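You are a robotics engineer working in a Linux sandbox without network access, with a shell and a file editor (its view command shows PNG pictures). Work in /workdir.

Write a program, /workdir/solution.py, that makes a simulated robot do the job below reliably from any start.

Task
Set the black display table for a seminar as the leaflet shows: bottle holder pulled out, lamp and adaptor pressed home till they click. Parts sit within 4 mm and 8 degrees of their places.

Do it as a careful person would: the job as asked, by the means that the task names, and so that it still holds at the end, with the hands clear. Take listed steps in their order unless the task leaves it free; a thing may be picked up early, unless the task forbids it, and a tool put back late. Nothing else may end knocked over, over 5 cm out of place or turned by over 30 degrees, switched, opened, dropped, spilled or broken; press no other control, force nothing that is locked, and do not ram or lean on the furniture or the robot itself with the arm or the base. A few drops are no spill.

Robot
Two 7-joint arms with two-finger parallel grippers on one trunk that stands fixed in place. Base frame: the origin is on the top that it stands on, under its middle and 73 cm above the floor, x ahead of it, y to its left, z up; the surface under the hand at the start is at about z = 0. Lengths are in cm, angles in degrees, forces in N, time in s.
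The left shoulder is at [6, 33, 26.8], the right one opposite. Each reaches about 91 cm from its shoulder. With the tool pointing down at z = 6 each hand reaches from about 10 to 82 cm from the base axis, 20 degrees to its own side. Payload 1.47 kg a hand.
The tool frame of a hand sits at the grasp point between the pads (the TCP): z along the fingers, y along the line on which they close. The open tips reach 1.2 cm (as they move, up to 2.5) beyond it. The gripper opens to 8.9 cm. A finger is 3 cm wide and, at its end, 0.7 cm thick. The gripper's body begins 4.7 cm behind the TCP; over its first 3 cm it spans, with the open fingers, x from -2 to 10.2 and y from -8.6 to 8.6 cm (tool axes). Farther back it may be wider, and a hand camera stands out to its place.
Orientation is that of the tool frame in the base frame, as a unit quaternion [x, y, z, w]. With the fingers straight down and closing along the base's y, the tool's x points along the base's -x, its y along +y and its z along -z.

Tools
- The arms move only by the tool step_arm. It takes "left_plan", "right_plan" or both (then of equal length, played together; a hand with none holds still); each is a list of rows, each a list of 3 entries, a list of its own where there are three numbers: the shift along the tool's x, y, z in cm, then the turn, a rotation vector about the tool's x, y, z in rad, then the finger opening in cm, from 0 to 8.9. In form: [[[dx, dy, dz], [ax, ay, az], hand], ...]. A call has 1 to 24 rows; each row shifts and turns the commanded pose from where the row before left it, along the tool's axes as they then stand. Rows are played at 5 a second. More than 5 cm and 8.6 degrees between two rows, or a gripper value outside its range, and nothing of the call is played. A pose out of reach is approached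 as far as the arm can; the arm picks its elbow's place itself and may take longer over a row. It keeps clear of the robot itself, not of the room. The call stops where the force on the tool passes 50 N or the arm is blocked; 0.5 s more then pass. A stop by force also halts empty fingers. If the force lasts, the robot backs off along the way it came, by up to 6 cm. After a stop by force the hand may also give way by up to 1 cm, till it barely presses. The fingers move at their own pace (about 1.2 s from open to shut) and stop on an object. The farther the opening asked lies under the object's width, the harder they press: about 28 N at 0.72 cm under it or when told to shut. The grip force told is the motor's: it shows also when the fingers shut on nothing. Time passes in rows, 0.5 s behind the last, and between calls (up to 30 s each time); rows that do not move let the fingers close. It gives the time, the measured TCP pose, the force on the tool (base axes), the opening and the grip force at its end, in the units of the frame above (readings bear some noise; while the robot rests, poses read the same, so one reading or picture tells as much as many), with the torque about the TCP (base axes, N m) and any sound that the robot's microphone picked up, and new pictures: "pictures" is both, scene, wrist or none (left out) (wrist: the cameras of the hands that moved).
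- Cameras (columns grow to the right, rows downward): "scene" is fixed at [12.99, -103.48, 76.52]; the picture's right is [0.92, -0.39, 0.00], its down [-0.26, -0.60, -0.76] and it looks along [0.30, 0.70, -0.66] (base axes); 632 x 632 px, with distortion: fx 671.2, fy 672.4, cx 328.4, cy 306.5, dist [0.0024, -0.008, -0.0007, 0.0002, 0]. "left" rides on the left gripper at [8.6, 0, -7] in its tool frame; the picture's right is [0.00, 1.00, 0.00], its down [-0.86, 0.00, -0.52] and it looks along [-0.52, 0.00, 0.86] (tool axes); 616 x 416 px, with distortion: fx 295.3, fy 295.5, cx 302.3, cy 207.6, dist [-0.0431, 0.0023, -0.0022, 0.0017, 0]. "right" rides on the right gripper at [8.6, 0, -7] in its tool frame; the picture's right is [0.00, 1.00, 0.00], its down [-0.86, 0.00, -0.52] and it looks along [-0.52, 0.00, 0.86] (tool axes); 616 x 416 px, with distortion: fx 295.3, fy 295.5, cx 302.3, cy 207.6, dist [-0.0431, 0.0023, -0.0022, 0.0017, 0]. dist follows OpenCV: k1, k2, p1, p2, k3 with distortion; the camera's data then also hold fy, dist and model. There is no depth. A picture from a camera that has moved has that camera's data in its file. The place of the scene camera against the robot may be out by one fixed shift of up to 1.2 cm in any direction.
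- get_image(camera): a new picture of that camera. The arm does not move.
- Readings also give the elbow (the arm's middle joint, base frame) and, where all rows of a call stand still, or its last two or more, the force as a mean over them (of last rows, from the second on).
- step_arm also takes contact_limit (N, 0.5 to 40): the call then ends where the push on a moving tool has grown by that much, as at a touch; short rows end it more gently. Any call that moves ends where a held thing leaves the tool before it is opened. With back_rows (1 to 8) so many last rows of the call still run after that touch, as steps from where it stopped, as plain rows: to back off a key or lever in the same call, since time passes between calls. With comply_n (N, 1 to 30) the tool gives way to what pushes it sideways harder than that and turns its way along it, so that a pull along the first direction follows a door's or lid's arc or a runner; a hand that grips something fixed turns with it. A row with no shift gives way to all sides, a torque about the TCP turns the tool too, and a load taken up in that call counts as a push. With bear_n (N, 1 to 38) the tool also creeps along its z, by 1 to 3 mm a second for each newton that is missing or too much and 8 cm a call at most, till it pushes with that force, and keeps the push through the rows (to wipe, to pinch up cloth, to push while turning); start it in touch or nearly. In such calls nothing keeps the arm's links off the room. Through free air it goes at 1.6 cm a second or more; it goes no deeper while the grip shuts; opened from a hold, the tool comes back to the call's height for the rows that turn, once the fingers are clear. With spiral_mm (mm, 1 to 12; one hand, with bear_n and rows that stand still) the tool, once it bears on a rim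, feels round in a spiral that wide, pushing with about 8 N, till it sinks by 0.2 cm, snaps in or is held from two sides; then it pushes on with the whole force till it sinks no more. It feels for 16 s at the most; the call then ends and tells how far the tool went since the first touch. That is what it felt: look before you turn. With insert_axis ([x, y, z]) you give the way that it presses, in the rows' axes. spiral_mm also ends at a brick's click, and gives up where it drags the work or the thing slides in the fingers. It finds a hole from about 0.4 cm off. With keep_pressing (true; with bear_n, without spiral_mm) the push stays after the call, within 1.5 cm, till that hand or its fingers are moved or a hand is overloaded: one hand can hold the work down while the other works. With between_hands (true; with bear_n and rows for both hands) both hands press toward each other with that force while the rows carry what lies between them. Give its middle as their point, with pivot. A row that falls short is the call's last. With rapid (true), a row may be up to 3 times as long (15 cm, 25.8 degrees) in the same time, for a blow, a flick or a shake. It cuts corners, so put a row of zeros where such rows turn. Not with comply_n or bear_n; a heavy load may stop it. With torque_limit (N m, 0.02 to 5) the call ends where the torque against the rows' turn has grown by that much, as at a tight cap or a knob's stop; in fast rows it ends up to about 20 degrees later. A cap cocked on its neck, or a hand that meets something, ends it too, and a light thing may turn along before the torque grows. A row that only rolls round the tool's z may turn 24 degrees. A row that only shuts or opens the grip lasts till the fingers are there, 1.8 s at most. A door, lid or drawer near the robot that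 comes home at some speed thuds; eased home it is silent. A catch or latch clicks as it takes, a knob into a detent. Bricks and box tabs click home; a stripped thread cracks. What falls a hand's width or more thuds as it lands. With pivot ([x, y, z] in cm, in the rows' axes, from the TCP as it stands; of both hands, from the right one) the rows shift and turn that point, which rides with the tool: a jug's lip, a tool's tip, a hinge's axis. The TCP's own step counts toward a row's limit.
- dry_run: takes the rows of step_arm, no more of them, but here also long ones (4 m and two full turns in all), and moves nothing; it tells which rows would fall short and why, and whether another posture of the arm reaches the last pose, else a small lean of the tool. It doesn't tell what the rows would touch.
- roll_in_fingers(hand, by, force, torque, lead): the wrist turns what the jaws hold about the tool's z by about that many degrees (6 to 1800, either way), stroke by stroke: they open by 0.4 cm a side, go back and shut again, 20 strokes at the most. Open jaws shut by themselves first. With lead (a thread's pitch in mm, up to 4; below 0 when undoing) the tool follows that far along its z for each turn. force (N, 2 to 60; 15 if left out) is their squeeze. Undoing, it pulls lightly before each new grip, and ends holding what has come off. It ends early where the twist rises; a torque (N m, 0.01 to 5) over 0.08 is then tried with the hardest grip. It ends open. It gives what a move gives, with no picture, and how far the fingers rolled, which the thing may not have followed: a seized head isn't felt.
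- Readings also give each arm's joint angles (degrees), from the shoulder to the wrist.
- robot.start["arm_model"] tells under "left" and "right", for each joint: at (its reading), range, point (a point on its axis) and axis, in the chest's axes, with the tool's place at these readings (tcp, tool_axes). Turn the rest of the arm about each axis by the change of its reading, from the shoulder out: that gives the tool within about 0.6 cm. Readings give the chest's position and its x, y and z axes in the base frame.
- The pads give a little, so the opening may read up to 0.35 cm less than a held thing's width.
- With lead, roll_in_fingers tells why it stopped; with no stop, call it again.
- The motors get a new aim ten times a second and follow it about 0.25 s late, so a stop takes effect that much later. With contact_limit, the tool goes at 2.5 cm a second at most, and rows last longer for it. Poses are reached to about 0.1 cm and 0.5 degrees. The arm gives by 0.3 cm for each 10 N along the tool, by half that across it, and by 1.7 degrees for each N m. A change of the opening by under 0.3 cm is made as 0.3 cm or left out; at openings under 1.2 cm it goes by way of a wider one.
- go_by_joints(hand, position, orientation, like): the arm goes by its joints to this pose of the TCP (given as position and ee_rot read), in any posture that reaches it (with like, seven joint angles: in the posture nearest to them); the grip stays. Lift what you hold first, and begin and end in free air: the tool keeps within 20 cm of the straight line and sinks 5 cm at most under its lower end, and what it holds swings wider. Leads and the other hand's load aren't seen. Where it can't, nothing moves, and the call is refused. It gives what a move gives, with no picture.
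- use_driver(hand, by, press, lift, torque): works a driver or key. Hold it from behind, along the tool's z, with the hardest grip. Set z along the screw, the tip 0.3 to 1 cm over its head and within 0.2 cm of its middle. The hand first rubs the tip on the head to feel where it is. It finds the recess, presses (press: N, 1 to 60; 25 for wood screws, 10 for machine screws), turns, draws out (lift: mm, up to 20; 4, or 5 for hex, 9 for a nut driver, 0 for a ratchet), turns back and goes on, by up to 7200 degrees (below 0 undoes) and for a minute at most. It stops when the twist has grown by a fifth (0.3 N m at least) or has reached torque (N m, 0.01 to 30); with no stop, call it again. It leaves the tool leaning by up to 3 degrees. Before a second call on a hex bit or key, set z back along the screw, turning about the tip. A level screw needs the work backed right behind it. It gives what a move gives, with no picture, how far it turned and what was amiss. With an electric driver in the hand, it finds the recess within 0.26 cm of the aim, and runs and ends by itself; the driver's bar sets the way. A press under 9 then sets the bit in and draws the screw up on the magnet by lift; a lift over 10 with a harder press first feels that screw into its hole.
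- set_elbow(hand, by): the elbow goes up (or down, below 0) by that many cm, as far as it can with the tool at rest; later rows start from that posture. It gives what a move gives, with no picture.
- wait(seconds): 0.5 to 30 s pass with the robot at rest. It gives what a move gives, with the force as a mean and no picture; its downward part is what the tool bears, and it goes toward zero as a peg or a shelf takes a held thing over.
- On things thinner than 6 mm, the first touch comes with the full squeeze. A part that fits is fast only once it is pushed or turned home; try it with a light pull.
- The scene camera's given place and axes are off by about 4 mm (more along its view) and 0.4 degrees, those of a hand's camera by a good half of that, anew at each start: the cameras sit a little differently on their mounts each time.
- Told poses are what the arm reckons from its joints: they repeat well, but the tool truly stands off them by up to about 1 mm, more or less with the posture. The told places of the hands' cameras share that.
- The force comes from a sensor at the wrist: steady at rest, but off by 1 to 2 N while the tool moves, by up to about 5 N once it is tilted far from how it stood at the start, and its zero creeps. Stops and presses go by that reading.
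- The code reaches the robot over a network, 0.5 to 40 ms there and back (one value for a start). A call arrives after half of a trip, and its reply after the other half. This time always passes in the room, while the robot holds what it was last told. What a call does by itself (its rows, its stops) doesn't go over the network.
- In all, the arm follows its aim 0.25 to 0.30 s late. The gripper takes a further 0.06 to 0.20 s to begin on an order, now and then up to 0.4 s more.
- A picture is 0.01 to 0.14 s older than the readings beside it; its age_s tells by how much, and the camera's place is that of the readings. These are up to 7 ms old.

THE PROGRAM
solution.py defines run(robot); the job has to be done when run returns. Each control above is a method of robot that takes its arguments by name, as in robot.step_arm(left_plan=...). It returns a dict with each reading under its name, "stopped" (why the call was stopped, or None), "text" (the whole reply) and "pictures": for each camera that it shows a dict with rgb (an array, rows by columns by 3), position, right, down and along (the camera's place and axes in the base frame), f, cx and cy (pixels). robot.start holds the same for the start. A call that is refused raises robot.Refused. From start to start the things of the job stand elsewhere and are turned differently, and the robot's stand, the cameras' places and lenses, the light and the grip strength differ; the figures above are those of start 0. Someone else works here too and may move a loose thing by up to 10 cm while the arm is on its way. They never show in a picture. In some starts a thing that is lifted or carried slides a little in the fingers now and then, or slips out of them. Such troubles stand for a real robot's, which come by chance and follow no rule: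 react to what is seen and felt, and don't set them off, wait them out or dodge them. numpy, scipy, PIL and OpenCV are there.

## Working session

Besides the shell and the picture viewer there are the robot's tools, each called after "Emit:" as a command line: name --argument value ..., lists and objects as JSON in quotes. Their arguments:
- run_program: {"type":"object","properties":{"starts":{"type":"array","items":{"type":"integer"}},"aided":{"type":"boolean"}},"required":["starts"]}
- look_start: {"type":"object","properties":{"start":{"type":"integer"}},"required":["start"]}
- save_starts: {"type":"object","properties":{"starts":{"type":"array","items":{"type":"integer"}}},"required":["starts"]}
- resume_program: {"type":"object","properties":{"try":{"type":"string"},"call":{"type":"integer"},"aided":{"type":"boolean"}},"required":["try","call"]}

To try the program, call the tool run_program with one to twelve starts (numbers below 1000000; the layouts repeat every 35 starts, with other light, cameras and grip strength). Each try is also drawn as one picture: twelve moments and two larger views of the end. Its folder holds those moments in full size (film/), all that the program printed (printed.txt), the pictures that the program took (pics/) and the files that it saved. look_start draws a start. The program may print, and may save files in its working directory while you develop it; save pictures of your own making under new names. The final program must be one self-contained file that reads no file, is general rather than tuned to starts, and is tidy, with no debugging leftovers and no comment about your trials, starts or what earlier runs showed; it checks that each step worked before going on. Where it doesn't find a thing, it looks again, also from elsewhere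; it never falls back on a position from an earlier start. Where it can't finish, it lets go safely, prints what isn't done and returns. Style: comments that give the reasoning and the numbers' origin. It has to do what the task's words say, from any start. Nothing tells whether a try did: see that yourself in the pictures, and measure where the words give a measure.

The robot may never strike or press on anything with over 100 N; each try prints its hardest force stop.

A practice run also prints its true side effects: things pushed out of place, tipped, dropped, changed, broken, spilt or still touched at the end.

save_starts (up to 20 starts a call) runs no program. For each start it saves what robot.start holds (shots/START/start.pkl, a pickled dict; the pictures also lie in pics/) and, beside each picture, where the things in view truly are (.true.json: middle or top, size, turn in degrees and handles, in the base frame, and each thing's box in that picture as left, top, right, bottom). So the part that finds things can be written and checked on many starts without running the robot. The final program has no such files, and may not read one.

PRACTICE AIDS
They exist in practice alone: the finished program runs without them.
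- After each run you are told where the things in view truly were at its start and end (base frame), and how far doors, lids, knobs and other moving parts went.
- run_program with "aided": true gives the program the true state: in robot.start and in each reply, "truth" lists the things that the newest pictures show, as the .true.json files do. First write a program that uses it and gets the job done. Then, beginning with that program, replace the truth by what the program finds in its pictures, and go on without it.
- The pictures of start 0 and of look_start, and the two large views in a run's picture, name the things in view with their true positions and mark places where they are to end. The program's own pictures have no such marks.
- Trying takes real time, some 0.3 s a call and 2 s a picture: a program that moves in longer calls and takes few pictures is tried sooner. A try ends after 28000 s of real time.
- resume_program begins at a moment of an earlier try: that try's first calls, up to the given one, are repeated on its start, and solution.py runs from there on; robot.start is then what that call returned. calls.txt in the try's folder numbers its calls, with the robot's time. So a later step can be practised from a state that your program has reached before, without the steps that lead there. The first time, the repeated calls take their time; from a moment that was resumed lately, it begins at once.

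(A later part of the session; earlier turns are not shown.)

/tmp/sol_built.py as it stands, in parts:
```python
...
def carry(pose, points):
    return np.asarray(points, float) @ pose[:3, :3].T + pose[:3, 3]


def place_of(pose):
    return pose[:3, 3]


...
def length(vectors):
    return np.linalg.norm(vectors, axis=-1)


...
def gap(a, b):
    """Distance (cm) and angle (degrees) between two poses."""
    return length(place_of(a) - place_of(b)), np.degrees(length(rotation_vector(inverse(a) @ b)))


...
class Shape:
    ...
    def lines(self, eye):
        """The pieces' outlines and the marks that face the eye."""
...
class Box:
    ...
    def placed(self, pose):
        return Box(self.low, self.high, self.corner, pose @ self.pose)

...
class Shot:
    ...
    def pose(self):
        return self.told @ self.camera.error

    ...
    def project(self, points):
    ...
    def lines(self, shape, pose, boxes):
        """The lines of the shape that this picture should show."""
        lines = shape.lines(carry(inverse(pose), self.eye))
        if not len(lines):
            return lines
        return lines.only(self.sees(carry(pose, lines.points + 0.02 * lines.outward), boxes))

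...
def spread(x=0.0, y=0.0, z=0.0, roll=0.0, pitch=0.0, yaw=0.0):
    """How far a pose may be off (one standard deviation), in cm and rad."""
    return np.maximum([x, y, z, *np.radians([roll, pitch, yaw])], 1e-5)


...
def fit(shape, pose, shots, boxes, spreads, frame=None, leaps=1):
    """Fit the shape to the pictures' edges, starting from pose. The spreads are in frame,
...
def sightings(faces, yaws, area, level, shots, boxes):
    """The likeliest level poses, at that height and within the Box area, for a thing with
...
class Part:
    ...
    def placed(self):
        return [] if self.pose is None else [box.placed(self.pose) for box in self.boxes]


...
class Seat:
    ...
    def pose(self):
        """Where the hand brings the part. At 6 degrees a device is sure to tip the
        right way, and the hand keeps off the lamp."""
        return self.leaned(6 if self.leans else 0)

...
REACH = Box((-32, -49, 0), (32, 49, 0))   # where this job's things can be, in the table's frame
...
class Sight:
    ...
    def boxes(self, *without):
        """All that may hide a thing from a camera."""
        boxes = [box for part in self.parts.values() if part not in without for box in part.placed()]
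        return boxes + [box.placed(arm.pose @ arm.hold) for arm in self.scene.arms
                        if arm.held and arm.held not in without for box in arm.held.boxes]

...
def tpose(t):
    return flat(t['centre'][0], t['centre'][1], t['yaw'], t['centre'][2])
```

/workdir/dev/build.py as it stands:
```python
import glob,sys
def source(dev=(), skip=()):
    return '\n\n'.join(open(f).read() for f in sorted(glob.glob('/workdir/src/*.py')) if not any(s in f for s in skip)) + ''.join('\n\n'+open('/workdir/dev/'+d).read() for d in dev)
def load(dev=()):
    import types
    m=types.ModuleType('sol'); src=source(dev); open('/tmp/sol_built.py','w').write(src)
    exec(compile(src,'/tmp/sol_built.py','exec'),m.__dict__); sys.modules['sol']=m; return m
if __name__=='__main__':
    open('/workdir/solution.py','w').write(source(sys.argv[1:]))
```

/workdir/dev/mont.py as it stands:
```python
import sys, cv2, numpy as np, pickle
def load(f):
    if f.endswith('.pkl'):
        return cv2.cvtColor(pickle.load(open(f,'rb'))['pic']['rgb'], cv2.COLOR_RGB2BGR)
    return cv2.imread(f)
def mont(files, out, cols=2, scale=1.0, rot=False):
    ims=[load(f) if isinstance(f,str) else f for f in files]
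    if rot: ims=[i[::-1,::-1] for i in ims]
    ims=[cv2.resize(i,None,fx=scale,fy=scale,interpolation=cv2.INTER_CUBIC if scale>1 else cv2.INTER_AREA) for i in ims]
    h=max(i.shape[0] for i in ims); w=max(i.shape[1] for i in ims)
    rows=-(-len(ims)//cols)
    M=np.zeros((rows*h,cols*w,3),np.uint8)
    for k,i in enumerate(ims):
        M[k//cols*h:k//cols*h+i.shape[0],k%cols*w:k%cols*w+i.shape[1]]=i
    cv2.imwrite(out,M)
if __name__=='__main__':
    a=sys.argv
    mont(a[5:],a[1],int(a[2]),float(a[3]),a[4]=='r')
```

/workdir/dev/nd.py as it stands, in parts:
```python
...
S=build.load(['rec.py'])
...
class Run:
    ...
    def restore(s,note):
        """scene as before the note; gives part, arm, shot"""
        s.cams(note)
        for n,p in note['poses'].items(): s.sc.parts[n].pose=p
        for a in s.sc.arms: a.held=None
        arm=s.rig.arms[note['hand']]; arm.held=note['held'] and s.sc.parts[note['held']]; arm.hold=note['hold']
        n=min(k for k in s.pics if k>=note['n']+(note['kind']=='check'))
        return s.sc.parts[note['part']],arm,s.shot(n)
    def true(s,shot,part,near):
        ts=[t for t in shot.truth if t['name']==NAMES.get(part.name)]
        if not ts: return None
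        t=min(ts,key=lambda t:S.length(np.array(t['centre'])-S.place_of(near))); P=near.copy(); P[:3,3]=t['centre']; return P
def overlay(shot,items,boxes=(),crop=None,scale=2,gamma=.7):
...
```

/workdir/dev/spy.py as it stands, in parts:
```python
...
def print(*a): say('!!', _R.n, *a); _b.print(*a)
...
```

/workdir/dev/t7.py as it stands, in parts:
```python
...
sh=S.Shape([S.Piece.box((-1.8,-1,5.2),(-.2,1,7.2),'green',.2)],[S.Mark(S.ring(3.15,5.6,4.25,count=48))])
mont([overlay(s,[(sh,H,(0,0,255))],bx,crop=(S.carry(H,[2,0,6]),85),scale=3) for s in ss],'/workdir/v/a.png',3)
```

```bash
cd /workdir/dev && export OMP_NUM_THREADS=1 OPENBLAS_NUM_THREADS=1 && cat > ov.py <<'E'
from nd import *
# ov.py cols radius scale run:n,n,n ...   (model at the true pose)
ims=[]
for a in sys.argv[4:]:
  R=Run(a.split(':')[0]); want=list(map(int,a.split(':')[1].split(',')))
  for note in R.notes:
    if not any(0<=w-note['n']<=2*(note['kind']=='check') for w in want): continue
    part,arm,shot=R.restore(note)
    if shot.n not in want: continue
    P=arm.pose@arm.hold if arm.held is part else part.pose; T=R.true(shot,part,P)
    Q=P if T is None or S.gap(P,T)[0]>2 else T; l=shot.lines(part.shape,Q,R.si.boxes(part))
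    px=shot.project(S.carry(Q,l.points)) if len(l) else None
    c=S.carry(Q,l.points)[np.argmin(S.length(px-(px.min(0)+px.max(0))/2))] if len(l) else S.place_of(Q)
    r=int(sys.argv[2]); sc=float(sys.argv[3]); im=overlay(shot,[(part.shape,Q,(0,0,255))],R.si.boxes(part),None,sc)
    m=(px.min(0)+px.max(0))/2 if len(l) else np.array([308,208]); r2=int(r*sc); x,y=(m*sc).astype(int)
    im=cv2.copyMakeBorder(im,r2,r2,r2,r2,0)[y:y+2*r2,x+r2//3:x+2*r2-r2//3].copy(); cv2.putText(im,str(shot.n),(3,15),0,.5,(0,0,255),1); ims.append(im)
mont(ims,'/workdir/v/a.png',int(sys.argv[1]))
E
python3 ov.py 5 110 2.4 015_start61:97,207,215,218 015_start47:126,155,191 015_start67:96,102,105
```

```text
(no output)
```

View /workdir/v/a.png

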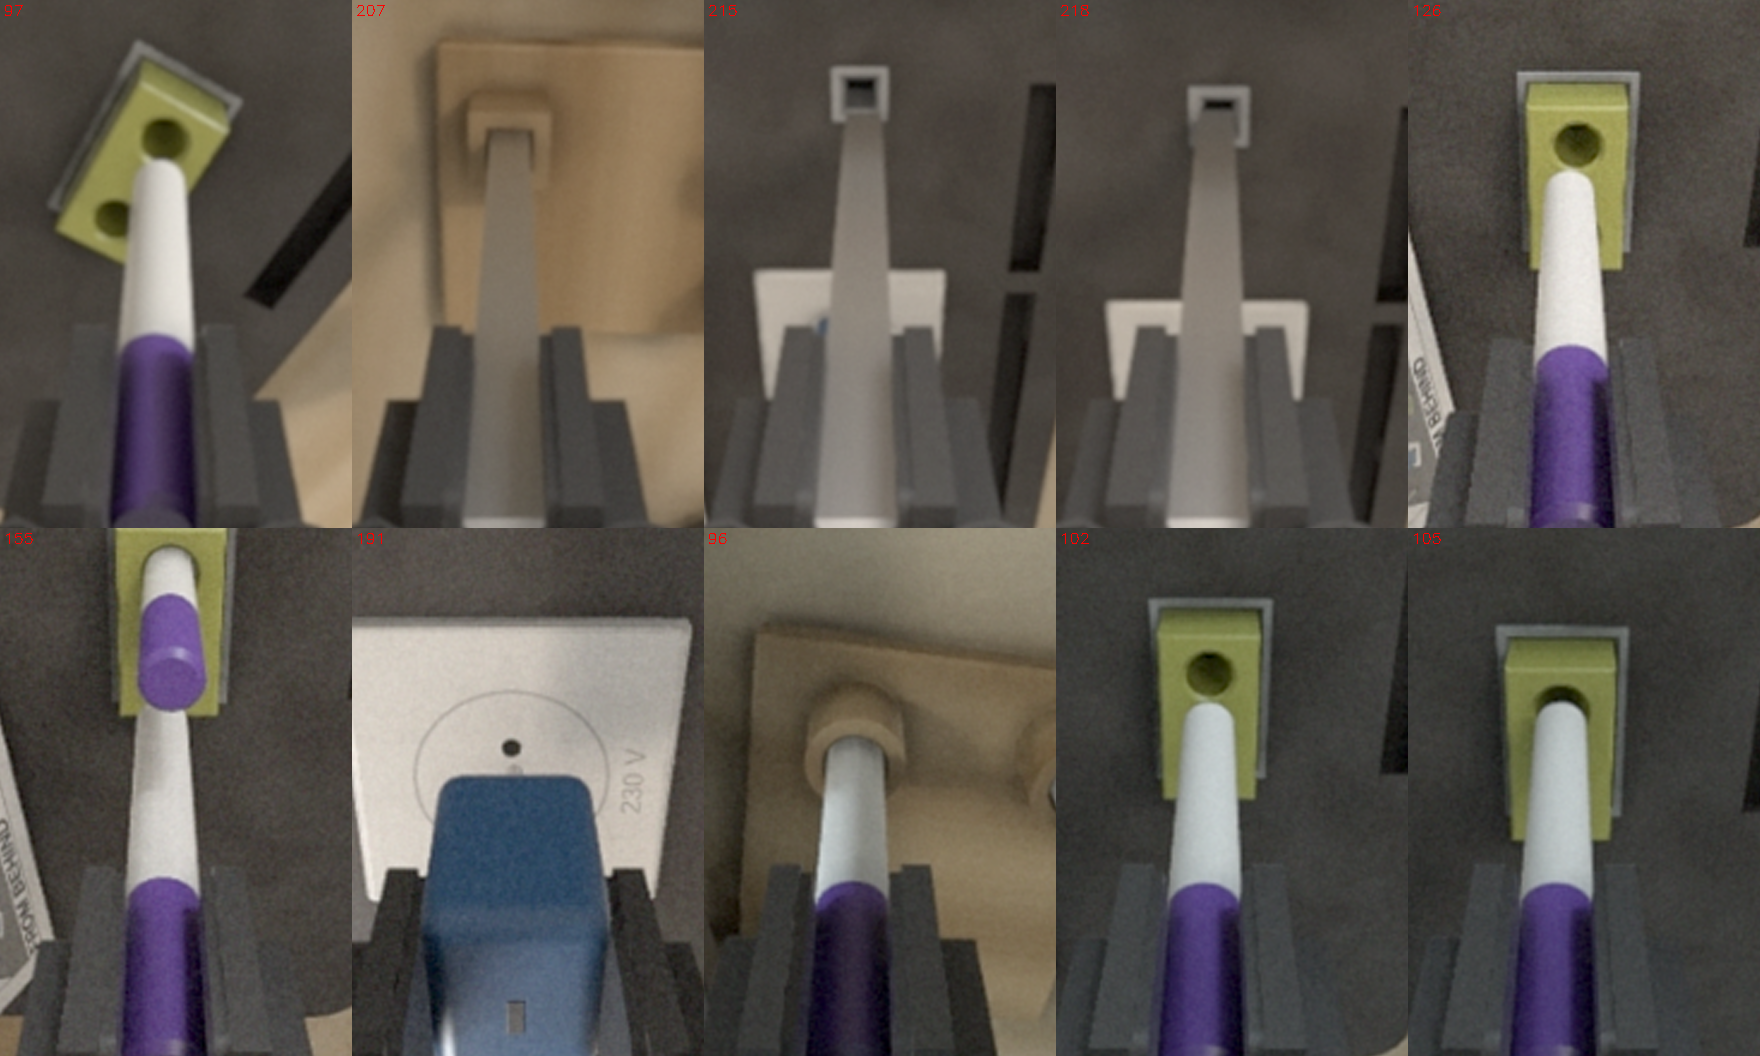

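```bash
cd /workdir/dev && export OMP_NUM_THREADS=1 OPENBLAS_NUM_THREADS=1 && cat > t10.py <<'E'
from nd import *
R=Run('015_start61')
for note in R.notes[5:9]:
    part,arm,shot=R.restore(note); P=arm.pose@arm.hold if arm.held is part else part.pose
    print(note['kind'],part.name,note['n'],shot.n,len(shot.lines(part.shape,P,R.si.boxes(part))),S.place_of(P),S.place_of(R.true(shot,part,P)))
R=Run('015_start47'); R.restore(R.notes[0]); p=R.sc.parts['lamp post']; shots=[R.shot(n) for n in R.pics[:10]]
t=[t for s in shots for t in s.truth if t['name']=='lamp post'][0]; T=S.tpose(t); p.pose=None
bx=R.si.boxes(p)
for pose,m in S.sightings(p.shape.faces,np.arange(0,90,40),S.REACH.placed(R.sc.table.pose),9.7,shots,bx):
    f=S.fit(p.shape,pose,shots,bx,S.spread(.5,.5,yaw=20)); print(m,f[1:],S.gap(f.pose,T))
print(S.fit(p.shape,T,shots,bx,S.spread(.1,.1,yaw=2))[1:])
mont([overlay(s,[(p.shape,T,(0,0,255))],bx,(S.carry(T,[0,0,3]),70),3) for s in shots if len(s.lines(p.shape,T,bx))>5],'/workdir/v/a.png',4)
E
python3 t10.py
```

```text
check pen block 75 77 98 [39.61  4.93  6.9 ] [39.6  5.   6.9]
check first marker 81 83 75 [44.81 33.63  7.1 ] [44.8 33.8  7.1]
check first marker 84 86 75 [44.95 33.91  7.1 ] [44.8 33.8  7.1]
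rest first marker 91 91 0 [35.04 17.33 28.04] [44.9 33.8  7.1]
0.45056939782034894 (0.560286511738713, 65) (np.float64(51.564565133669824), np.float64(116.02054329260581))
0.44416520720853947 (0.2662334663231015, 397) (np.float64(54.044249268669105), np.float64(129.07611244673183))
0.4261900751379628 (0.3886925117452449, 233) (np.float64(54.63578303178099), np.float64(99.92035114247209))
0.4194825588772474 (0.09304384919516123, 421) (np.float64(59.477834814982685), np.float64(146.97312632540837))
(0.5207267069557974, 605)
```

View /workdir/v/a.png

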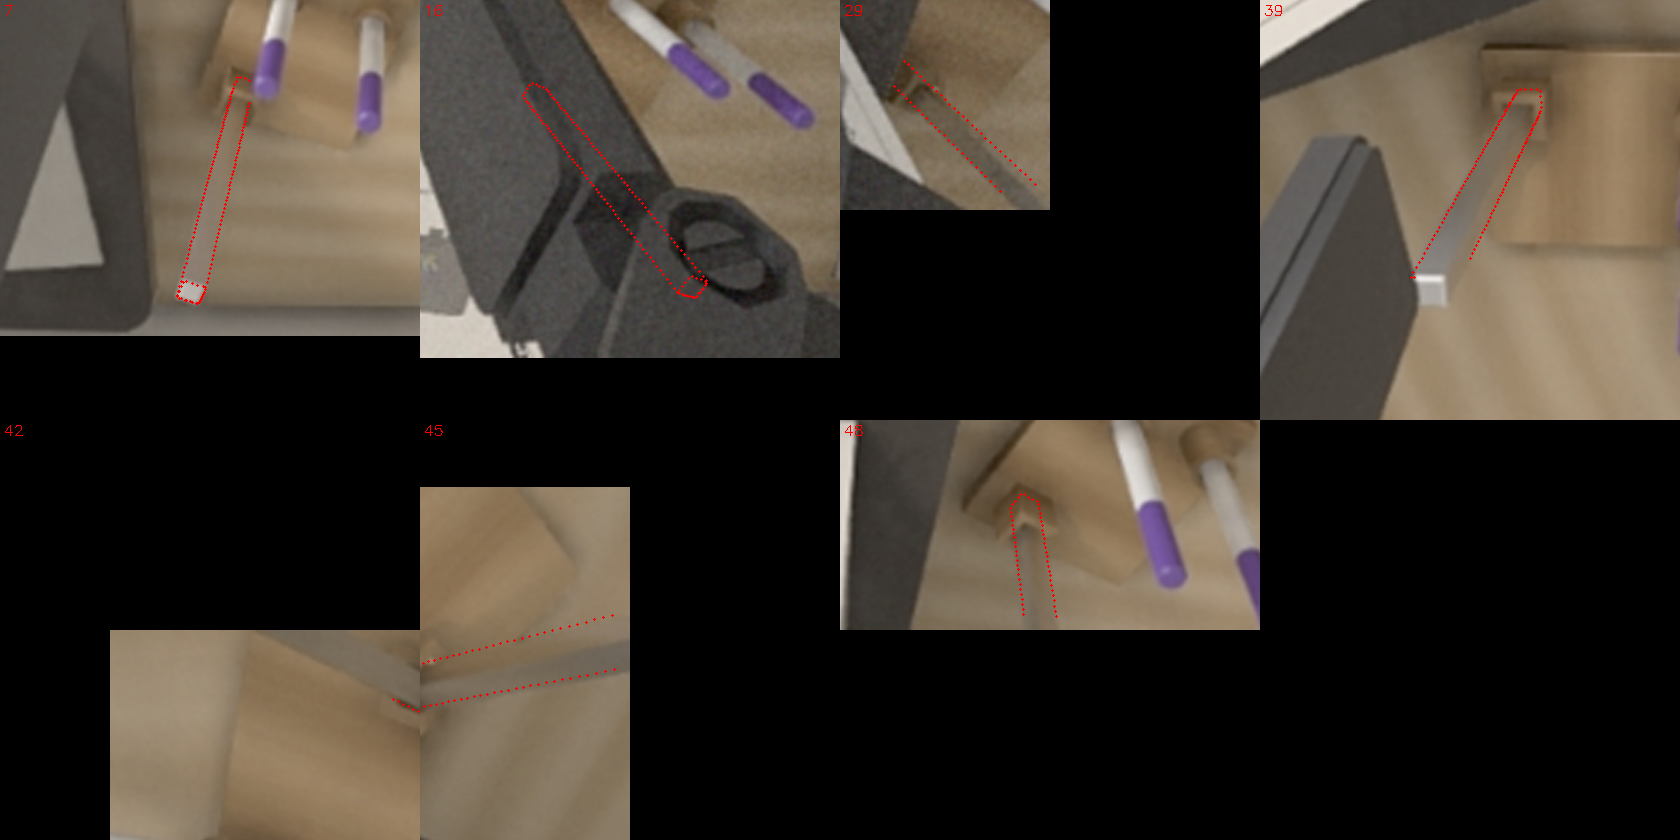

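```bash
cd /workdir && ls && wc -l src/* dev/* && cat src/10_geometry.py src/20_shapes.py
```

```text
dev
pics
runs
shots
solution.py
src
start0
v
    95 src/10_geometry.py
   168 src/20_shapes.py
   171 src/30_camera.py
   154 src/35_fitting.py
   237 src/40_parts.py
   155 src/50_arm.py
   249 src/55_motion.py
   153 src/60_planning.py
   201 src/70_sight.py
   240 src/80_job.py
    56 dev/base.py
     9 dev/build.py
     2 dev/cal1.pkl
    15 dev/calls.py
    30 dev/data.py
    41 dev/ds.py
    18 dev/e1.py
    28 dev/e2.py
    25 dev/e3.py
    42 dev/e4.py
    73 dev/e5.py
    26 dev/e6.py
    85 dev/e7.py
    32 dev/e8.py
    61 dev/kin.py
     2 dev/log.sh
    44 dev/m_table.py
    28 dev/meas.py
    18 dev/mont.py
    43 dev/nd.py
     1 dev/opt.py
    17 dev/ov.py
    32 dev/plantest.py
    30 dev/rec.py
    53 dev/refine.py
     7 dev/show.py
    44 dev/spy.py
    49 dev/stub.py
    12 dev/t10.py
    12 dev/t2.py
    11 dev/t3.py
    18 dev/t4.py
    22 dev/t5.py
    11 dev/t6.py
    14 dev/t7.py
    15 dev/t8.py
    14 dev/t9.py
    17 dev/t_find.py
    27 dev/why.py
  2907 total
import collections
import functools
import heapq
import itertools

import cv2
import numpy as np
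from scipy.spatial.transform import Rotation

HANDS = ("left", "right")
UP = np.array([0.0, 0.0, 1.0])


class Trouble(Exception):
    """A step did not work; the message says what was seen or felt."""


# ---------------------------------------------------------------------------
# Poses: 4 x 4 matrices, lengths in cm, angles in degrees unless named otherwise
# ---------------------------------------------------------------------------

def at(x=0.0, y=0.0, z=0.0):
    pose = np.eye(4)
    pose[:3, 3] = x, y, z
    return pose


def turn(axis, degrees):
    i, j = {"x": (1, 2), "y": (2, 0), "z": (0, 1)}[axis]
    c, s = np.cos(np.radians(degrees)), np.sin(np.radians(degrees))
    pose = np.eye(4)
    pose[i, i], pose[i, j], pose[j, i], pose[j, j] = c, -s, s, c
    return pose


def flat(x, y, yaw, z=0.0):
    return at(x, y, z) @ turn("z", yaw)


def raised(pose, by):
    return at(0, 0, by) @ pose


def twist(six):
    """The pose made of a shift (cm) and a rotation vector (rad)."""
    pose = at(*six[:3])
    pose[:3, :3] = cv2.Rodrigues(np.array(six[3:], float))[0]
    return pose


def rotation_vector(pose):
    return cv2.Rodrigues(np.ascontiguousarray(pose[:3, :3]))[0].ravel()


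def inverse(pose):
    back = np.eye(4)
    back[:3, :3] = pose[:3, :3].T
    back[:3, 3] = -pose[:3, :3].T @ pose[:3, 3]
    return back


def carry(pose, points):
    return np.asarray(points, float) @ pose[:3, :3].T + pose[:3, 3]


def place_of(pose):
    return pose[:3, 3]


def yaw_of(pose):
    return np.degrees(np.arctan2(pose[1, 0], pose[0, 0]))


def length(vectors):
    return np.linalg.norm(vectors, axis=-1)


def unit(vectors):
    return vectors / np.maximum(length(vectors), 1e-9)[..., None]


def gap(a, b):
    """Distance (cm) and angle (degrees) between two poses."""
    return length(place_of(a) - place_of(b)), np.degrees(length(rotation_vector(inverse(a) @ b)))


def between(a, b, share):
    """The pose that share of the way from a to b, along a straight line."""
    pose = a @ twist([0, 0, 0, *(share * rotation_vector(inverse(a) @ b))])
    pose[:3, 3] = place_of(a) + share * (place_of(b) - place_of(a))
    return pose


# Fingers straight down, closing along y, the hand's camera on the robot's side.
DOWN = turn("y", 180)
# ---------------------------------------------------------------------------
# Shapes: what a thing looks like (pieces, marks) and what room it takes (boxes)
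# ---------------------------------------------------------------------------

def box_corners(low, high):
    return np.array(list(itertools.product(*zip(low, high))), float)


def ring(radius, z, x=0.0, y=0.0, count=24):
    angle = np.linspace(0, 2 * np.pi, count, endpoint=False)
    return np.column_stack([x + radius * np.cos(angle), y + radius * np.sin(angle), np.full(count, z)])


def oblong(x, y, z, deep, wide):
    """The corners of a level rectangle about (x, y), anticlockwise."""
    return np.array([(x + i * deep / 2, y + j * wide / 2, z) for i, j in ((-1, -1), (1, -1), (1, 1), (-1, 1))])


def along(corners, spacing, closed=True):
    """Evenly spaced points on a polyline, with its direction there."""
    if closed:
        corners = np.vstack([corners, corners[:1]])
    legs = np.diff(corners, axis=0)
    ends = np.cumsum(length(legs))
    count = max(2, int(round(ends[-1] / spacing)))
    way = (np.arange(count) + 0.5) * ends[-1] / count
    leg = np.searchsorted(ends, way)
    directions = unit(legs[leg])
    return corners[leg + 1] - (ends[leg] - way)[:, None] * directions, directions


class Piece:
    """A convex piece of a thing: the hull of its corners."""

    def __init__(self, corners, paint=None):
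        self.corners, self.paint = np.array(corners, float), paint

    @classmethod
    def box(cls, low, high, paint=None, radii=0.05):
        """A box whose edges are rounded, by one radius or by one for each axis."""
        ball = np.vstack([ring(np.cos(angle), np.sin(angle), count=16) for angle in np.radians(range(-90, 91, 30))])
        return cls(np.vstack([corner + ball * radii for corner in
                              box_corners(np.add(low, radii), np.subtract(high, radii))]), paint)

    @classmethod
    def rod(cls, levels, paint=None, x=0.0):
        """A round, upright piece, given by pairs of radius and height."""
        return cls(np.vstack([ring(radius, z, x) for radius, z in levels]), paint)


class Mark:
    """A line on a face, anticlockwise about the face's normal. paint is the colour on
    its left, or 'light' or 'dark' if that side is just the lighter or darker one."""

    def __init__(self, corners, paint=None, normal=UP, closed=True):
        self.corners, self.paint = np.array(corners, float), paint
        self.normal, self.closed = np.array(normal, float), closed


class Lines:
    """Points on the lines that a camera sees of a shape, in the shape's frame."""

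    def __init__(self, points, directions, outward, paints):
        self.points, self.directions, self.outward, self.paints = points, directions, outward, paints

    def only(self, keep):
        return Lines(self.points[keep], self.directions[keep], self.outward[keep], self.paints[keep])

    def __len__(self):
        return len(self.points)


class Shape:
    """faces are level Marks of one colour each, by which the thing is sought from above."""

    def __init__(self, pieces=(), marks=(), faces=(), spacing=0.3):
        self.pieces, self.marks, self.faces, self.spacing = list(pieces), list(marks), faces, spacing
        self.middle = np.vstack([part.corners for part in self.pieces + self.marks]).mean(axis=0)

    def lines(self, eye):
        """The pieces' outlines and the marks that face the eye."""
        ahead = unit(self.middle - eye)
        across = unit(np.cross(ahead, np.eye(3)[np.argmin(np.abs(ahead))]))
        screen = np.array([across, np.cross(ahead, across)]).T

        def on_screen(points):
            return (points - eye) @ screen / np.maximum((points - eye) @ ahead, 0.5)[:, None]

        found, hulls = [], []
        for piece in self.pieces:
            order = cv2.convexHull(on_screen(piece.corners).astype(np.float32), returnPoints=False).ravel()
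            points, directions = along(piece.corners[order], self.spacing)
            outward = unit(np.cross(directions, points - eye))
            outward *= np.sign(((points - piece.corners.mean(axis=0)) * outward).sum(axis=1))[:, None]
            found.append([points, directions, outward, piece.paint])
            hulls.append(on_screen(piece.corners[order]))
        # Where two pieces overlap in the picture, neither shows an outline.
        for i, part in enumerate(found):
            spots = on_screen(part[0] + 0.1 * part[2])
            free = np.ones(len(spots), bool)
            for hull in hulls[:i] + hulls[i + 1:]:
                side, reach = np.roll(hull, -1, axis=0) - hull, spots[:, None] - hull
                free &= (side[:, 0] * reach[..., 1] - side[:, 1] * reach[..., 0] < 0).any(axis=1)
            part[:3] = [column[free] for column in part[:3]]
        for mark in self.marks:
            points, directions = along(mark.corners, self.spacing, mark.closed)
            facing = unit(eye - points) @ mark.normal > 0.25
            found.append([points[facing], directions[facing],
                          np.cross(directions[facing], mark.normal), mark.paint])
        return Lines(*(np.vstack([part[i] for part in found]) for i in range(3)),
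                     np.concatenate([np.full(len(part[0]), part[3] or "", "U8") for part in found]))

    def face_lying(self, turned):
        """The face that its first piece shows to the sky when the shape is turned so."""
        corners = carry(turned, self.pieces[0].corners)
        rim = cv2.convexHull(corners[:, :2].astype(np.float32))[:, 0]
        return Mark(np.column_stack([rim, np.full(len(rim), 0.7 * corners[:, 2].max())]), self.faces[0].paint)


class Box:
    """A box from low to high in the frame pose, its upright edges rounded by corner."""

    def __init__(self, low, high, corner=0.0, pose=np.eye(4)):
        self.low, self.high = np.array(low, float), np.array(high, float)
        self.corner, self.pose = corner, pose

    def placed(self, pose):
        return Box(self.low, self.high, self.corner, pose @ self.pose)

    def hides(self, eye, points, margin=0.0):
        """Which of the points lie behind this box, seen from the eye."""
        back = inverse(self.pose)
        start = carry(back, eye)
        ray = carry(back, points) - start
        ray[np.abs(ray) < 1e-9] = 1e-9
        one, other = (self.low - margin - start) / ray, (self.high + margin - start) / ray
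        enter, leave = np.minimum(one, other).max(axis=1), np.maximum(one, other).min(axis=1)
        return (enter < leave) & (leave > 0) & (enter < 1 - (0.05 + 2 * margin) / length(ray))

    def spheres(self):
        """The box filled with spheres, for a thing that the hand carries."""
        size = self.high - self.low
        radius = max(min(size.min() / 2, 0.8), min(self.corner, size.min() / 2))
        steps = [np.linspace(low + radius, high - radius, int(np.ceil((high - low - 2 * radius) / 1.5 - 1e-6)) + 1)
                 for low, high in zip(self.low, self.high)]
        centres = carry(self.pose, list(itertools.product(*steps)))
        return np.column_stack([centres, np.full(len(centres), radius)])


class Obstacles:
    """Boxes, stacked so that many spheres can be tested against them at once."""

    def __init__(self, boxes):
        backs = np.array([at(*-(box.low + box.high) / 2) @ inverse(box.pose) for box in boxes])
        self.turns, self.shifts = backs[:, :3, :3].reshape(-1, 3).T, backs[:, :3, 3]
        self.corners = np.array([box.corner for box in boxes])
        self.halves = np.array([(box.high - box.low) / 2 - [box.corner, box.corner, 0] for box in boxes])

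    def clearances(self, spheres):
        """Each sphere's distance from each box; below 0 inside."""
        spheres = spheres.reshape(-1, 4)
        local = (spheres[:, :3] @ self.turns).reshape(len(spheres), -1, 3) + self.shifts
        over = np.abs(local) - self.halves
        level = (np.hypot(np.maximum(over[..., 0], 0), np.maximum(over[..., 1], 0))
                 + np.minimum(over[..., :2].max(axis=-1), 0) - self.corners)
        distance = (np.hypot(np.maximum(level, 0), np.maximum(over[..., 2], 0))
                    + np.minimum(np.maximum(level, over[..., 2]), 0))
        return distance - spheres[:, 3:]
```

```bash
cd /workdir && cat src/30_camera.py src/35_fitting.py
```

```text
# ---------------------------------------------------------------------------
# Pictures
# ---------------------------------------------------------------------------

def step_up(value, low, high):
    return np.clip((value - low) / (high - low), 0, 1)


def paint_map(rgb, paint):
    """How well each pixel matches a colour, 0 to 1; rgb is balanced so that the white
    socket plate reads 200. Log ratios hold in light and shade alike. Each limit lies
    between the part's own ratio and the worktop's: green - red -0.11, green - blue 0.19."""
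    red, green, blue = np.moveaxis(np.log(rgb + 6.0), -1, 0)
    if paint == "green":
        return step_up(green - red, -0.09, -0.02) * step_up(green - blue, 0.28, 0.5)
    if paint == "blue":
        return step_up(green - red, 0.05, 0.22) * step_up(blue - green, 0.12, 0.27)
    if paint == "purple":
        return step_up(red - green, 0.05, 0.18) * step_up(blue - green, 0.15, 0.5)
    if paint == "teal":
        return step_up(green - red, 0.3, 0.5) * step_up(blue - green, 0.25, 0.12)
    if paint == "red":
        return step_up(red - green, 0.14, 0.24) * step_up(np.abs(green - blue), 0.16, 0.07)
    if paint == "timber":
        return step_up(red - green, 0.14, 0.18) * step_up(green - blue, 0.18, 0.26)
    if paint == "warm":
        return step_up(red - blue, 0.1, 0.25)
    if paint == "white":
        return step_up(np.hypot(red - green, green - blue), 0.17, 0.07) * step_up(green, 4.3, 4.8)
    return step_up(green, 4.7, 4.25)  # black


def pick(image, pixels):
    """The image's values at sub-pixel places of any shape."""
    spots = pixels.reshape(-1, 2).astype(np.float32)
    # OpenCV takes maps of fewer than 32767 columns only.
    padded = np.resize(spots, (-(-len(spots) // 1024), 1024, 2))
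    values = cv2.remap(image, padded, None, cv2.INTER_LINEAR, borderMode=cv2.BORDER_REPLICATE)
    return values.reshape(-1, *image.shape[2:])[:len(spots)].reshape(*pixels.shape[:-1], *image.shape[2:])


class Camera:
    """What is learned about one camera: the error of its mount and its colour cast."""

    def __init__(self):
        self.error = np.eye(4)
        self.gain = None


def finger_boxes(opening):
    """The fingers and their links as they hide things from the hand's camera."""
    half, tip = opening / 2, tip_reach(opening)
    boxes = []
    for side in (np.eye(4), turn("z", 180)):
        boxes += [Box((-1.7, half, tip - 1.4), (1.7, half + 0.85, tip + 0.12), pose=side),
                  Box((-1.75, half, tip - 4.0), (1.75, half + 1.45, tip - 1.1), pose=side),
                  Box((-1.9, half, -9), (1.9, half + 5, tip - 3.2), pose=side)]
    return boxes + [Box((-3.5, -5.4, -15), (3.0, 5.4, -4.2))]


class Shot:
    """One picture of a hand's camera. The fingers and the robot's body hide part of it."""

    def __init__(self, picture, camera, tool, opening, body):
        self.camera, self.tool = camera, tool
        self.raw = picture["rgb"]
        self.focal = np.array([picture["f"], picture.get("fy", picture["f"])])
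        self.centre = np.array([picture["cx"], picture["cy"]])
        self.dist = np.array(picture.get("dist", np.zeros(5)), float)
        self.told = at(*picture["position"])
        self.told[:3, :3] = Rotation.from_matrix(
            np.column_stack([picture["right"], picture["down"], picture["along"]])).as_matrix()
        self.own = [box.placed(tool) for box in finger_boxes(opening)]
        self.smooth = cv2.GaussianBlur(self.raw.astype(np.float32), (0, 0), 0.6)
        self.maps = {}
        if camera.gain is None:
            # Till the socket plate has been seen, the palest things stand in for it.
            pixels = self.smooth.reshape(-1, 3)
            palest = pixels.min(axis=1)
            camera.gain = 200 / np.median(pixels[palest >= np.percentile(palest, 88)], axis=0)
        # The picture's corners lie 52 degrees off its middle.
        centres = body[:, :3] - self.eye
        self.body = body[centres @ self.pose[:3, 2] + body[:, 3] > 0.6 * length(centres)]

    @property
    def pose(self):
        return self.told @ self.camera.error

    @property
    def eye(self):
        return place_of(self.pose)

    def painted(self, paint):
        key = (paint, *self.camera.gain)
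        if key not in self.maps:
            self.maps[key] = paint_map(self.smooth * self.camera.gain, paint).astype(np.float32)
        return self.maps[key]

    def project(self, points):
        local = carry(inverse(self.pose), points)
        # Far outside the picture the lens model folds back, so such rays are clipped.
        x, y = np.moveaxis(np.clip(local[..., :2] / np.maximum(local[..., 2:], 0.1), -1.8, 1.8), -1, 0)
        k1, k2, p1, p2, k3 = self.dist
        r2 = x * x + y * y
        radial = 1 + r2 * (k1 + r2 * (k2 + r2 * k3))
        return self.centre + self.focal * np.stack([x * radial + 2 * p1 * x * y + p2 * (r2 + 2 * x * x),
                                                    y * radial + 2 * p2 * x * y + p1 * (r2 + 2 * y * y)], axis=-1)

    def sees(self, points, boxes=(), border=4):
        """Which points are in the picture and not behind the fingers or the boxes."""
        points = np.atleast_2d(points)
        pixels = self.project(points)
        seen = ((pixels > border) & (pixels < np.array(self.raw.shape[1::-1]) - 1 - border)).all(axis=1)
        seen &= (points - self.eye) @ self.pose[:3, 2] > 2
        for box, margin in [(box, 0.0) for box in self.own] + [(box, 0.15) for box in boxes]:
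            seen[seen] = ~box.hides(self.eye, points[seen], margin)
        rays, centres = points[seen] - self.eye, self.body[:, :3] - self.eye
        ahead = unit(rays) @ centres.T
        seen[seen] = ~((ahead > 0) & (ahead < length(rays)[:, None])
                       & ((centres ** 2).sum(axis=1) - ahead ** 2 < self.body[:, 3] ** 2)).any(axis=1)
        return seen

    def lines(self, shape, pose, boxes):
        """The lines of the shape that this picture should show."""
        lines = shape.lines(carry(inverse(pose), self.eye))
        if not len(lines):
            return lines
        return lines.only(self.sees(carry(pose, lines.points + 0.02 * lines.outward), boxes))

    def draw(self, lines, pose):
        """The lines' pixels, and unit vectors across them that point outward."""
        pixels = self.project(carry(pose, lines.points))
        onward = unit(self.project(carry(pose, lines.points + 0.02 * lines.directions)) - pixels)
        across = onward[:, ::-1] * [1, -1]
        outward = self.project(carry(pose, lines.points + 0.02 * lines.outward)) - pixels
        return pixels, across * np.where((across * outward).sum(axis=1) < 0, -1, 1)[:, None]

    def edge_strength(self, pixels, across, paints, reach):
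        """Offsets across each line (pixels), and how much each looks like its edge."""
        offsets = np.arange(-reach - 2, reach + 2.1, 0.5)
        spots = pixels[:, None] + offsets[:, None] * across[:, None]
        sideways = 1.2 * across[:, None, ::-1] * [1, -1]
        colour = sum(pick(self.smooth, spots + k * sideways) for k in (-1, 0, 1)) / 3
        change = colour[:, 5:-3] - colour[:, 3:-5]
        # Contrast counts against the brightness there; 25 levels keep grain in the dark down.
        strength = length(change) / (length(colour[:, 1:-7] + colour[:, 7:-1]) / 2 + 25)
        for paint in set(paints) - {""}:
            rows = paints == paint
            if paint in ("light", "dark"):
                strength[rows] *= (change[rows].sum(axis=-1) < 0) == (paint == "light")
            else:
                match = pick(self.painted(paint), spots[rows])
                strength[rows] *= 0.25 + 0.75 * np.clip(match[:, :-8] - match[:, 8:], 0, 1)
        return offsets[4:-4], strength

    def edges(self, pixels, across, paints, reach):
        """The best edge within reach across each line: its offset, and a weight 0 to 1."""
        offsets, strength = self.edge_strength(pixels, across, paints, reach + 0.5)
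        before, middle, after = strength[:, :-2], strength[:, 1:-1], strength[:, 2:]
        offsets = offsets[1:-1]
        merit = np.sqrt(middle) * (middle >= before) * (middle > after) * np.exp(-0.5 * (offsets / reach) ** 2)
        best = (np.arange(len(pixels)), merit.argmax(axis=1))
        bend = np.minimum(before[best] - 2 * middle[best] + after[best], -1e-9)
        offset = offsets[best[1]] + 0.25 * np.clip((before[best] - after[best]) / bend, -1, 1)
        return offset, (merit[best] > 0) * step_up(middle[best], 0.015, 0.07)

    def slopes(self, points, across):
        """Pixels across each line for a cm along each base axis."""
        pixels = self.project(points)
        return np.column_stack([((self.project(points + 0.01 * axis) - pixels) * across).sum(axis=1) * 100
                                for axis in np.eye(3)])
# ---------------------------------------------------------------------------
# Finding shapes in pictures, and fitting them to the edges there
# ---------------------------------------------------------------------------

# support is the share of the shape's visible lines that lie on edges of the right
# colour, and count how many points of them are visible.
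Fit = collections.namedtuple("Fit", "pose support count")
Trace = collections.namedtuple("Trace", "shot points pixels across paints slopes")


def spread(x=0.0, y=0.0, z=0.0, roll=0.0, pitch=0.0, yaw=0.0):
    """How far a pose may be off (one standard deviation), in cm and rad."""
    return np.maximum([x, y, z, *np.radians([roll, pitch, yaw])], 1e-5)


def traces(shape, pose, shots, boxes):
    """The shape's lines in each of the pictures that shows some."""
    for shot in shots:
        lines = shot.lines(shape, pose, boxes)
        if len(lines) > 3:
            points, (pixels, across) = carry(pose, lines.points), shot.draw(lines, pose)
            yield Trace(shot, points, pixels, across, lines.paints, shot.slopes(points, across))


def lever(trace, frame):
    """Pixels across each line for each cm and rad by which it moves in that frame."""
    local, slopes = carry(inverse(frame), trace.points), trace.slopes @ frame[:3, :3]
    return np.hstack([slopes, np.cross(local, slopes)])


def nearest_edges(trace, reach):
    """The offsets and weights of the edges within reach cm, or 2 pixels, of the lines."""
    pixels = np.ceil(max(2.0, reach * np.median(length(trace.slopes))))
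    return trace.shot.edges(trace.pixels, trace.across, trace.paints, pixels)


def robust_step(levers, offsets, weights, moved, spreads):
    """The least squares step onto the edges, with outliers given less and less say."""
    step = np.zeros(len(moved))
    for scale in (3.0, 1.5, 1.0, 0.7, 0.7):
        weighted = levers.T * (weights / (1 + ((offsets - levers @ step) / scale) ** 2))
        step = np.linalg.solve(weighted @ levers + np.diag(spreads ** -2), weighted @ offsets - moved / spreads ** 2)
    return step


def best_leap(seen, frame, spreads):
    """Of many motions within the spreads, the one that puts most lines on edges.
    This keeps a fit from settling on the nearest edge when that is the wrong one."""
    motions = np.random.default_rng(0).standard_normal((1500, 6)) * np.linspace(0, 1.3, 1500)[:, None] ** 0.3
    merit, count = np.zeros(len(motions)), 0
    for trace in seen:
        shifts = (motions * spreads) @ lever(trace, frame).T
        reach = np.ceil(min(40.0, np.percentile(np.abs(shifts), 99) + 2))
        strength = step_up(trace.shot.edge_strength(trace.pixels, trace.across, trace.paints, reach)[1], 0.015, 0.15)
        blur = 1.5 + reach / 10
        strength = np.pad(cv2.GaussianBlur(strength.astype(np.float32), (31, 1), blur), ((0, 0), (1, 1)))
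        columns = np.clip(np.round(2 * (shifts + reach)).astype(int) + 1, 0, strength.shape[1] - 1)
        merit += strength[np.arange(len(strength)), columns].sum(axis=1)
        count += len(strength)
    return motions[np.argmax(merit / max(count, 1) - 0.002 * (motions ** 2).sum(axis=1))] * spreads


def fit(shape, pose, shots, boxes, spreads, frame=None, leaps=1):
    """Fit the shape to the pictures' edges, starting from pose. The spreads are in frame,
    else along the base's axes at the shape's middle. The boxes hide what is behind them."""
    frame = at(*carry(pose, shape.middle)) if frame is None else frame
    moved, start = np.zeros(6), inverse(frame) @ pose
    for stage, reach in enumerate([None] * leaps + [0.3, 0.15, 0.1]):
        here = frame @ twist(moved)
        seen = list(traces(shape, here @ start, shots, boxes))
        if not seen:
            return Fit(pose, 0.0, 0)
        pivot = at(*place_of(here) - place_of(frame)) @ frame
        if reach is None:
            moved += best_leap(seen, pivot, spreads / 2 ** stage)
        else:
            offsets, weights = np.hstack([nearest_edges(trace, reach) for trace in seen])
            levers = np.vstack([lever(trace, pivot) for trace in seen])
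            step = robust_step(levers, offsets, weights, moved, spreads)
            moved += step
    # An edge counts if it lies within a pixel and a half, or within a millimetre.
    near = np.abs(offsets - levers @ step) < np.maximum(1.5, 0.1 * length(levers[:, :3]))
    painted = np.concatenate([paint_inside(trace) for trace in seen])
    return Fit(frame @ twist(moved) @ start, float((weights * near * painted).mean()), len(weights))


def paint_inside(trace):
    """How well the colour just inside each line matches; 1 where it has no colour."""
    match = np.ones(len(trace.points))
    for paint in set(trace.paints) - {"", "light", "dark"}:
        rows = trace.paints == paint
        match[rows] = pick(trace.shot.painted(paint), (trace.pixels - 2.5 * trace.across)[rows])
    return 0.3 + 0.7 * match


def calibrate(shape, pose, shots, boxes):
    """Fit the cameras' mounts and the place of a shape that stands level, together.
    Seen from all sides, an error of the one cannot pass for an error of the other."""
    cameras = list(dict.fromkeys(shot.camera for shot in shots))
    spreads = np.concatenate([spread(1, 1, yaw=2)] + [spread(0.3, 0.3, 0.3, 0.4, 0.4, 0.4)] * len(cameras))
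    moved, start = np.zeros(len(spreads)), pose
    for reach in (0.6, 0.4, 0.25, 0.15, 0.1):
        levers, edges = [], []
        for trace in traces(shape, pose, shots, boxes):
            levers.append(np.hstack([lever(trace, pose)] + [
                -lever(trace, trace.shot.pose) * (camera is trace.shot.camera) for camera in cameras]))
            edges.append(nearest_edges(trace, reach))
        moved += robust_step(np.vstack(levers), *np.hstack(edges), moved, spreads)
        pose = start @ twist(moved[:6])
        for camera, error in zip(cameras, moved[6:].reshape(-1, 6)):
            camera.error = twist(error)
    return pose


def agreement(paint, points, shots, boxes):
    """How well the pictures that show each point agree that it has this colour."""
    votes, views = np.zeros(len(points)), np.zeros(len(points))
    for shot in shots:
        seen = shot.sees(points, boxes)
        if seen.any():
            votes[seen] += pick(shot.painted(paint), shot.project(points[seen]))
            views += seen
    # A place that few pictures show says little either way.
    return (votes + 0.1) / (views + 0.5)


def stencil(corners, cell):
    """Weights that give the mean inside a level outline less the mean just around it."""
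    half = int(length(corners[:, :2]).max() / cell) + 5
    inside = np.zeros((2 * half + 1, 2 * half + 1), np.uint8)
    cv2.fillConvexPoly(inside, np.round((corners[:, 1::-1] / cell + half) * 16).astype(np.int32), 1, shift=4)
    around = cv2.dilate(inside, np.ones((9, 9), np.uint8)) - inside
    return inside / inside.sum() - around / around.sum()


def sightings(faces, yaws, area, level, shots, boxes):
    """The likeliest level poses, at that height and within the Box area, for a thing with
    these faces; each with its merit, 0 to 1. The pictures are laid over each other at the height of each face:
    there alone they agree on that face's colour, and its outline is sought in that."""
    cell = max(0.25, min(np.ptp(face.corners[:, :2], axis=0).min() for face in faces) / 20)
    grid = np.stack(np.meshgrid(*(np.arange(area.low[i], area.high[i], cell) for i in (0, 1)), level,
                                indexing="ij"), axis=-1)[:, :, 0]
    merits = 0
    for face in faces:
        points = carry(area.pose, grid.reshape(-1, 3)) + face.corners[0, 2] * UP
        agreed = agreement(face.paint, points, shots, boxes).reshape(grid.shape[:2])
        merits += np.array([cv2.filter2D(agreed, -1, stencil(carry(turn("z", yaw), face.corners), cell))
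                            for yaw in yaws]) / len(faces)
    merit, turned, found = merits.max(axis=0), merits.argmax(axis=0), []
    while len(found) < 4 and merit.max() > 0.08:
        best = np.unravel_index(merit.argmax(), merit.shape)
        found.append((area.pose @ flat(*grid[best][:2], yaws[turned[best]], level), merit[best]))
        merit[length(grid - grid[best]) < 2.5] = 0
    return found
```

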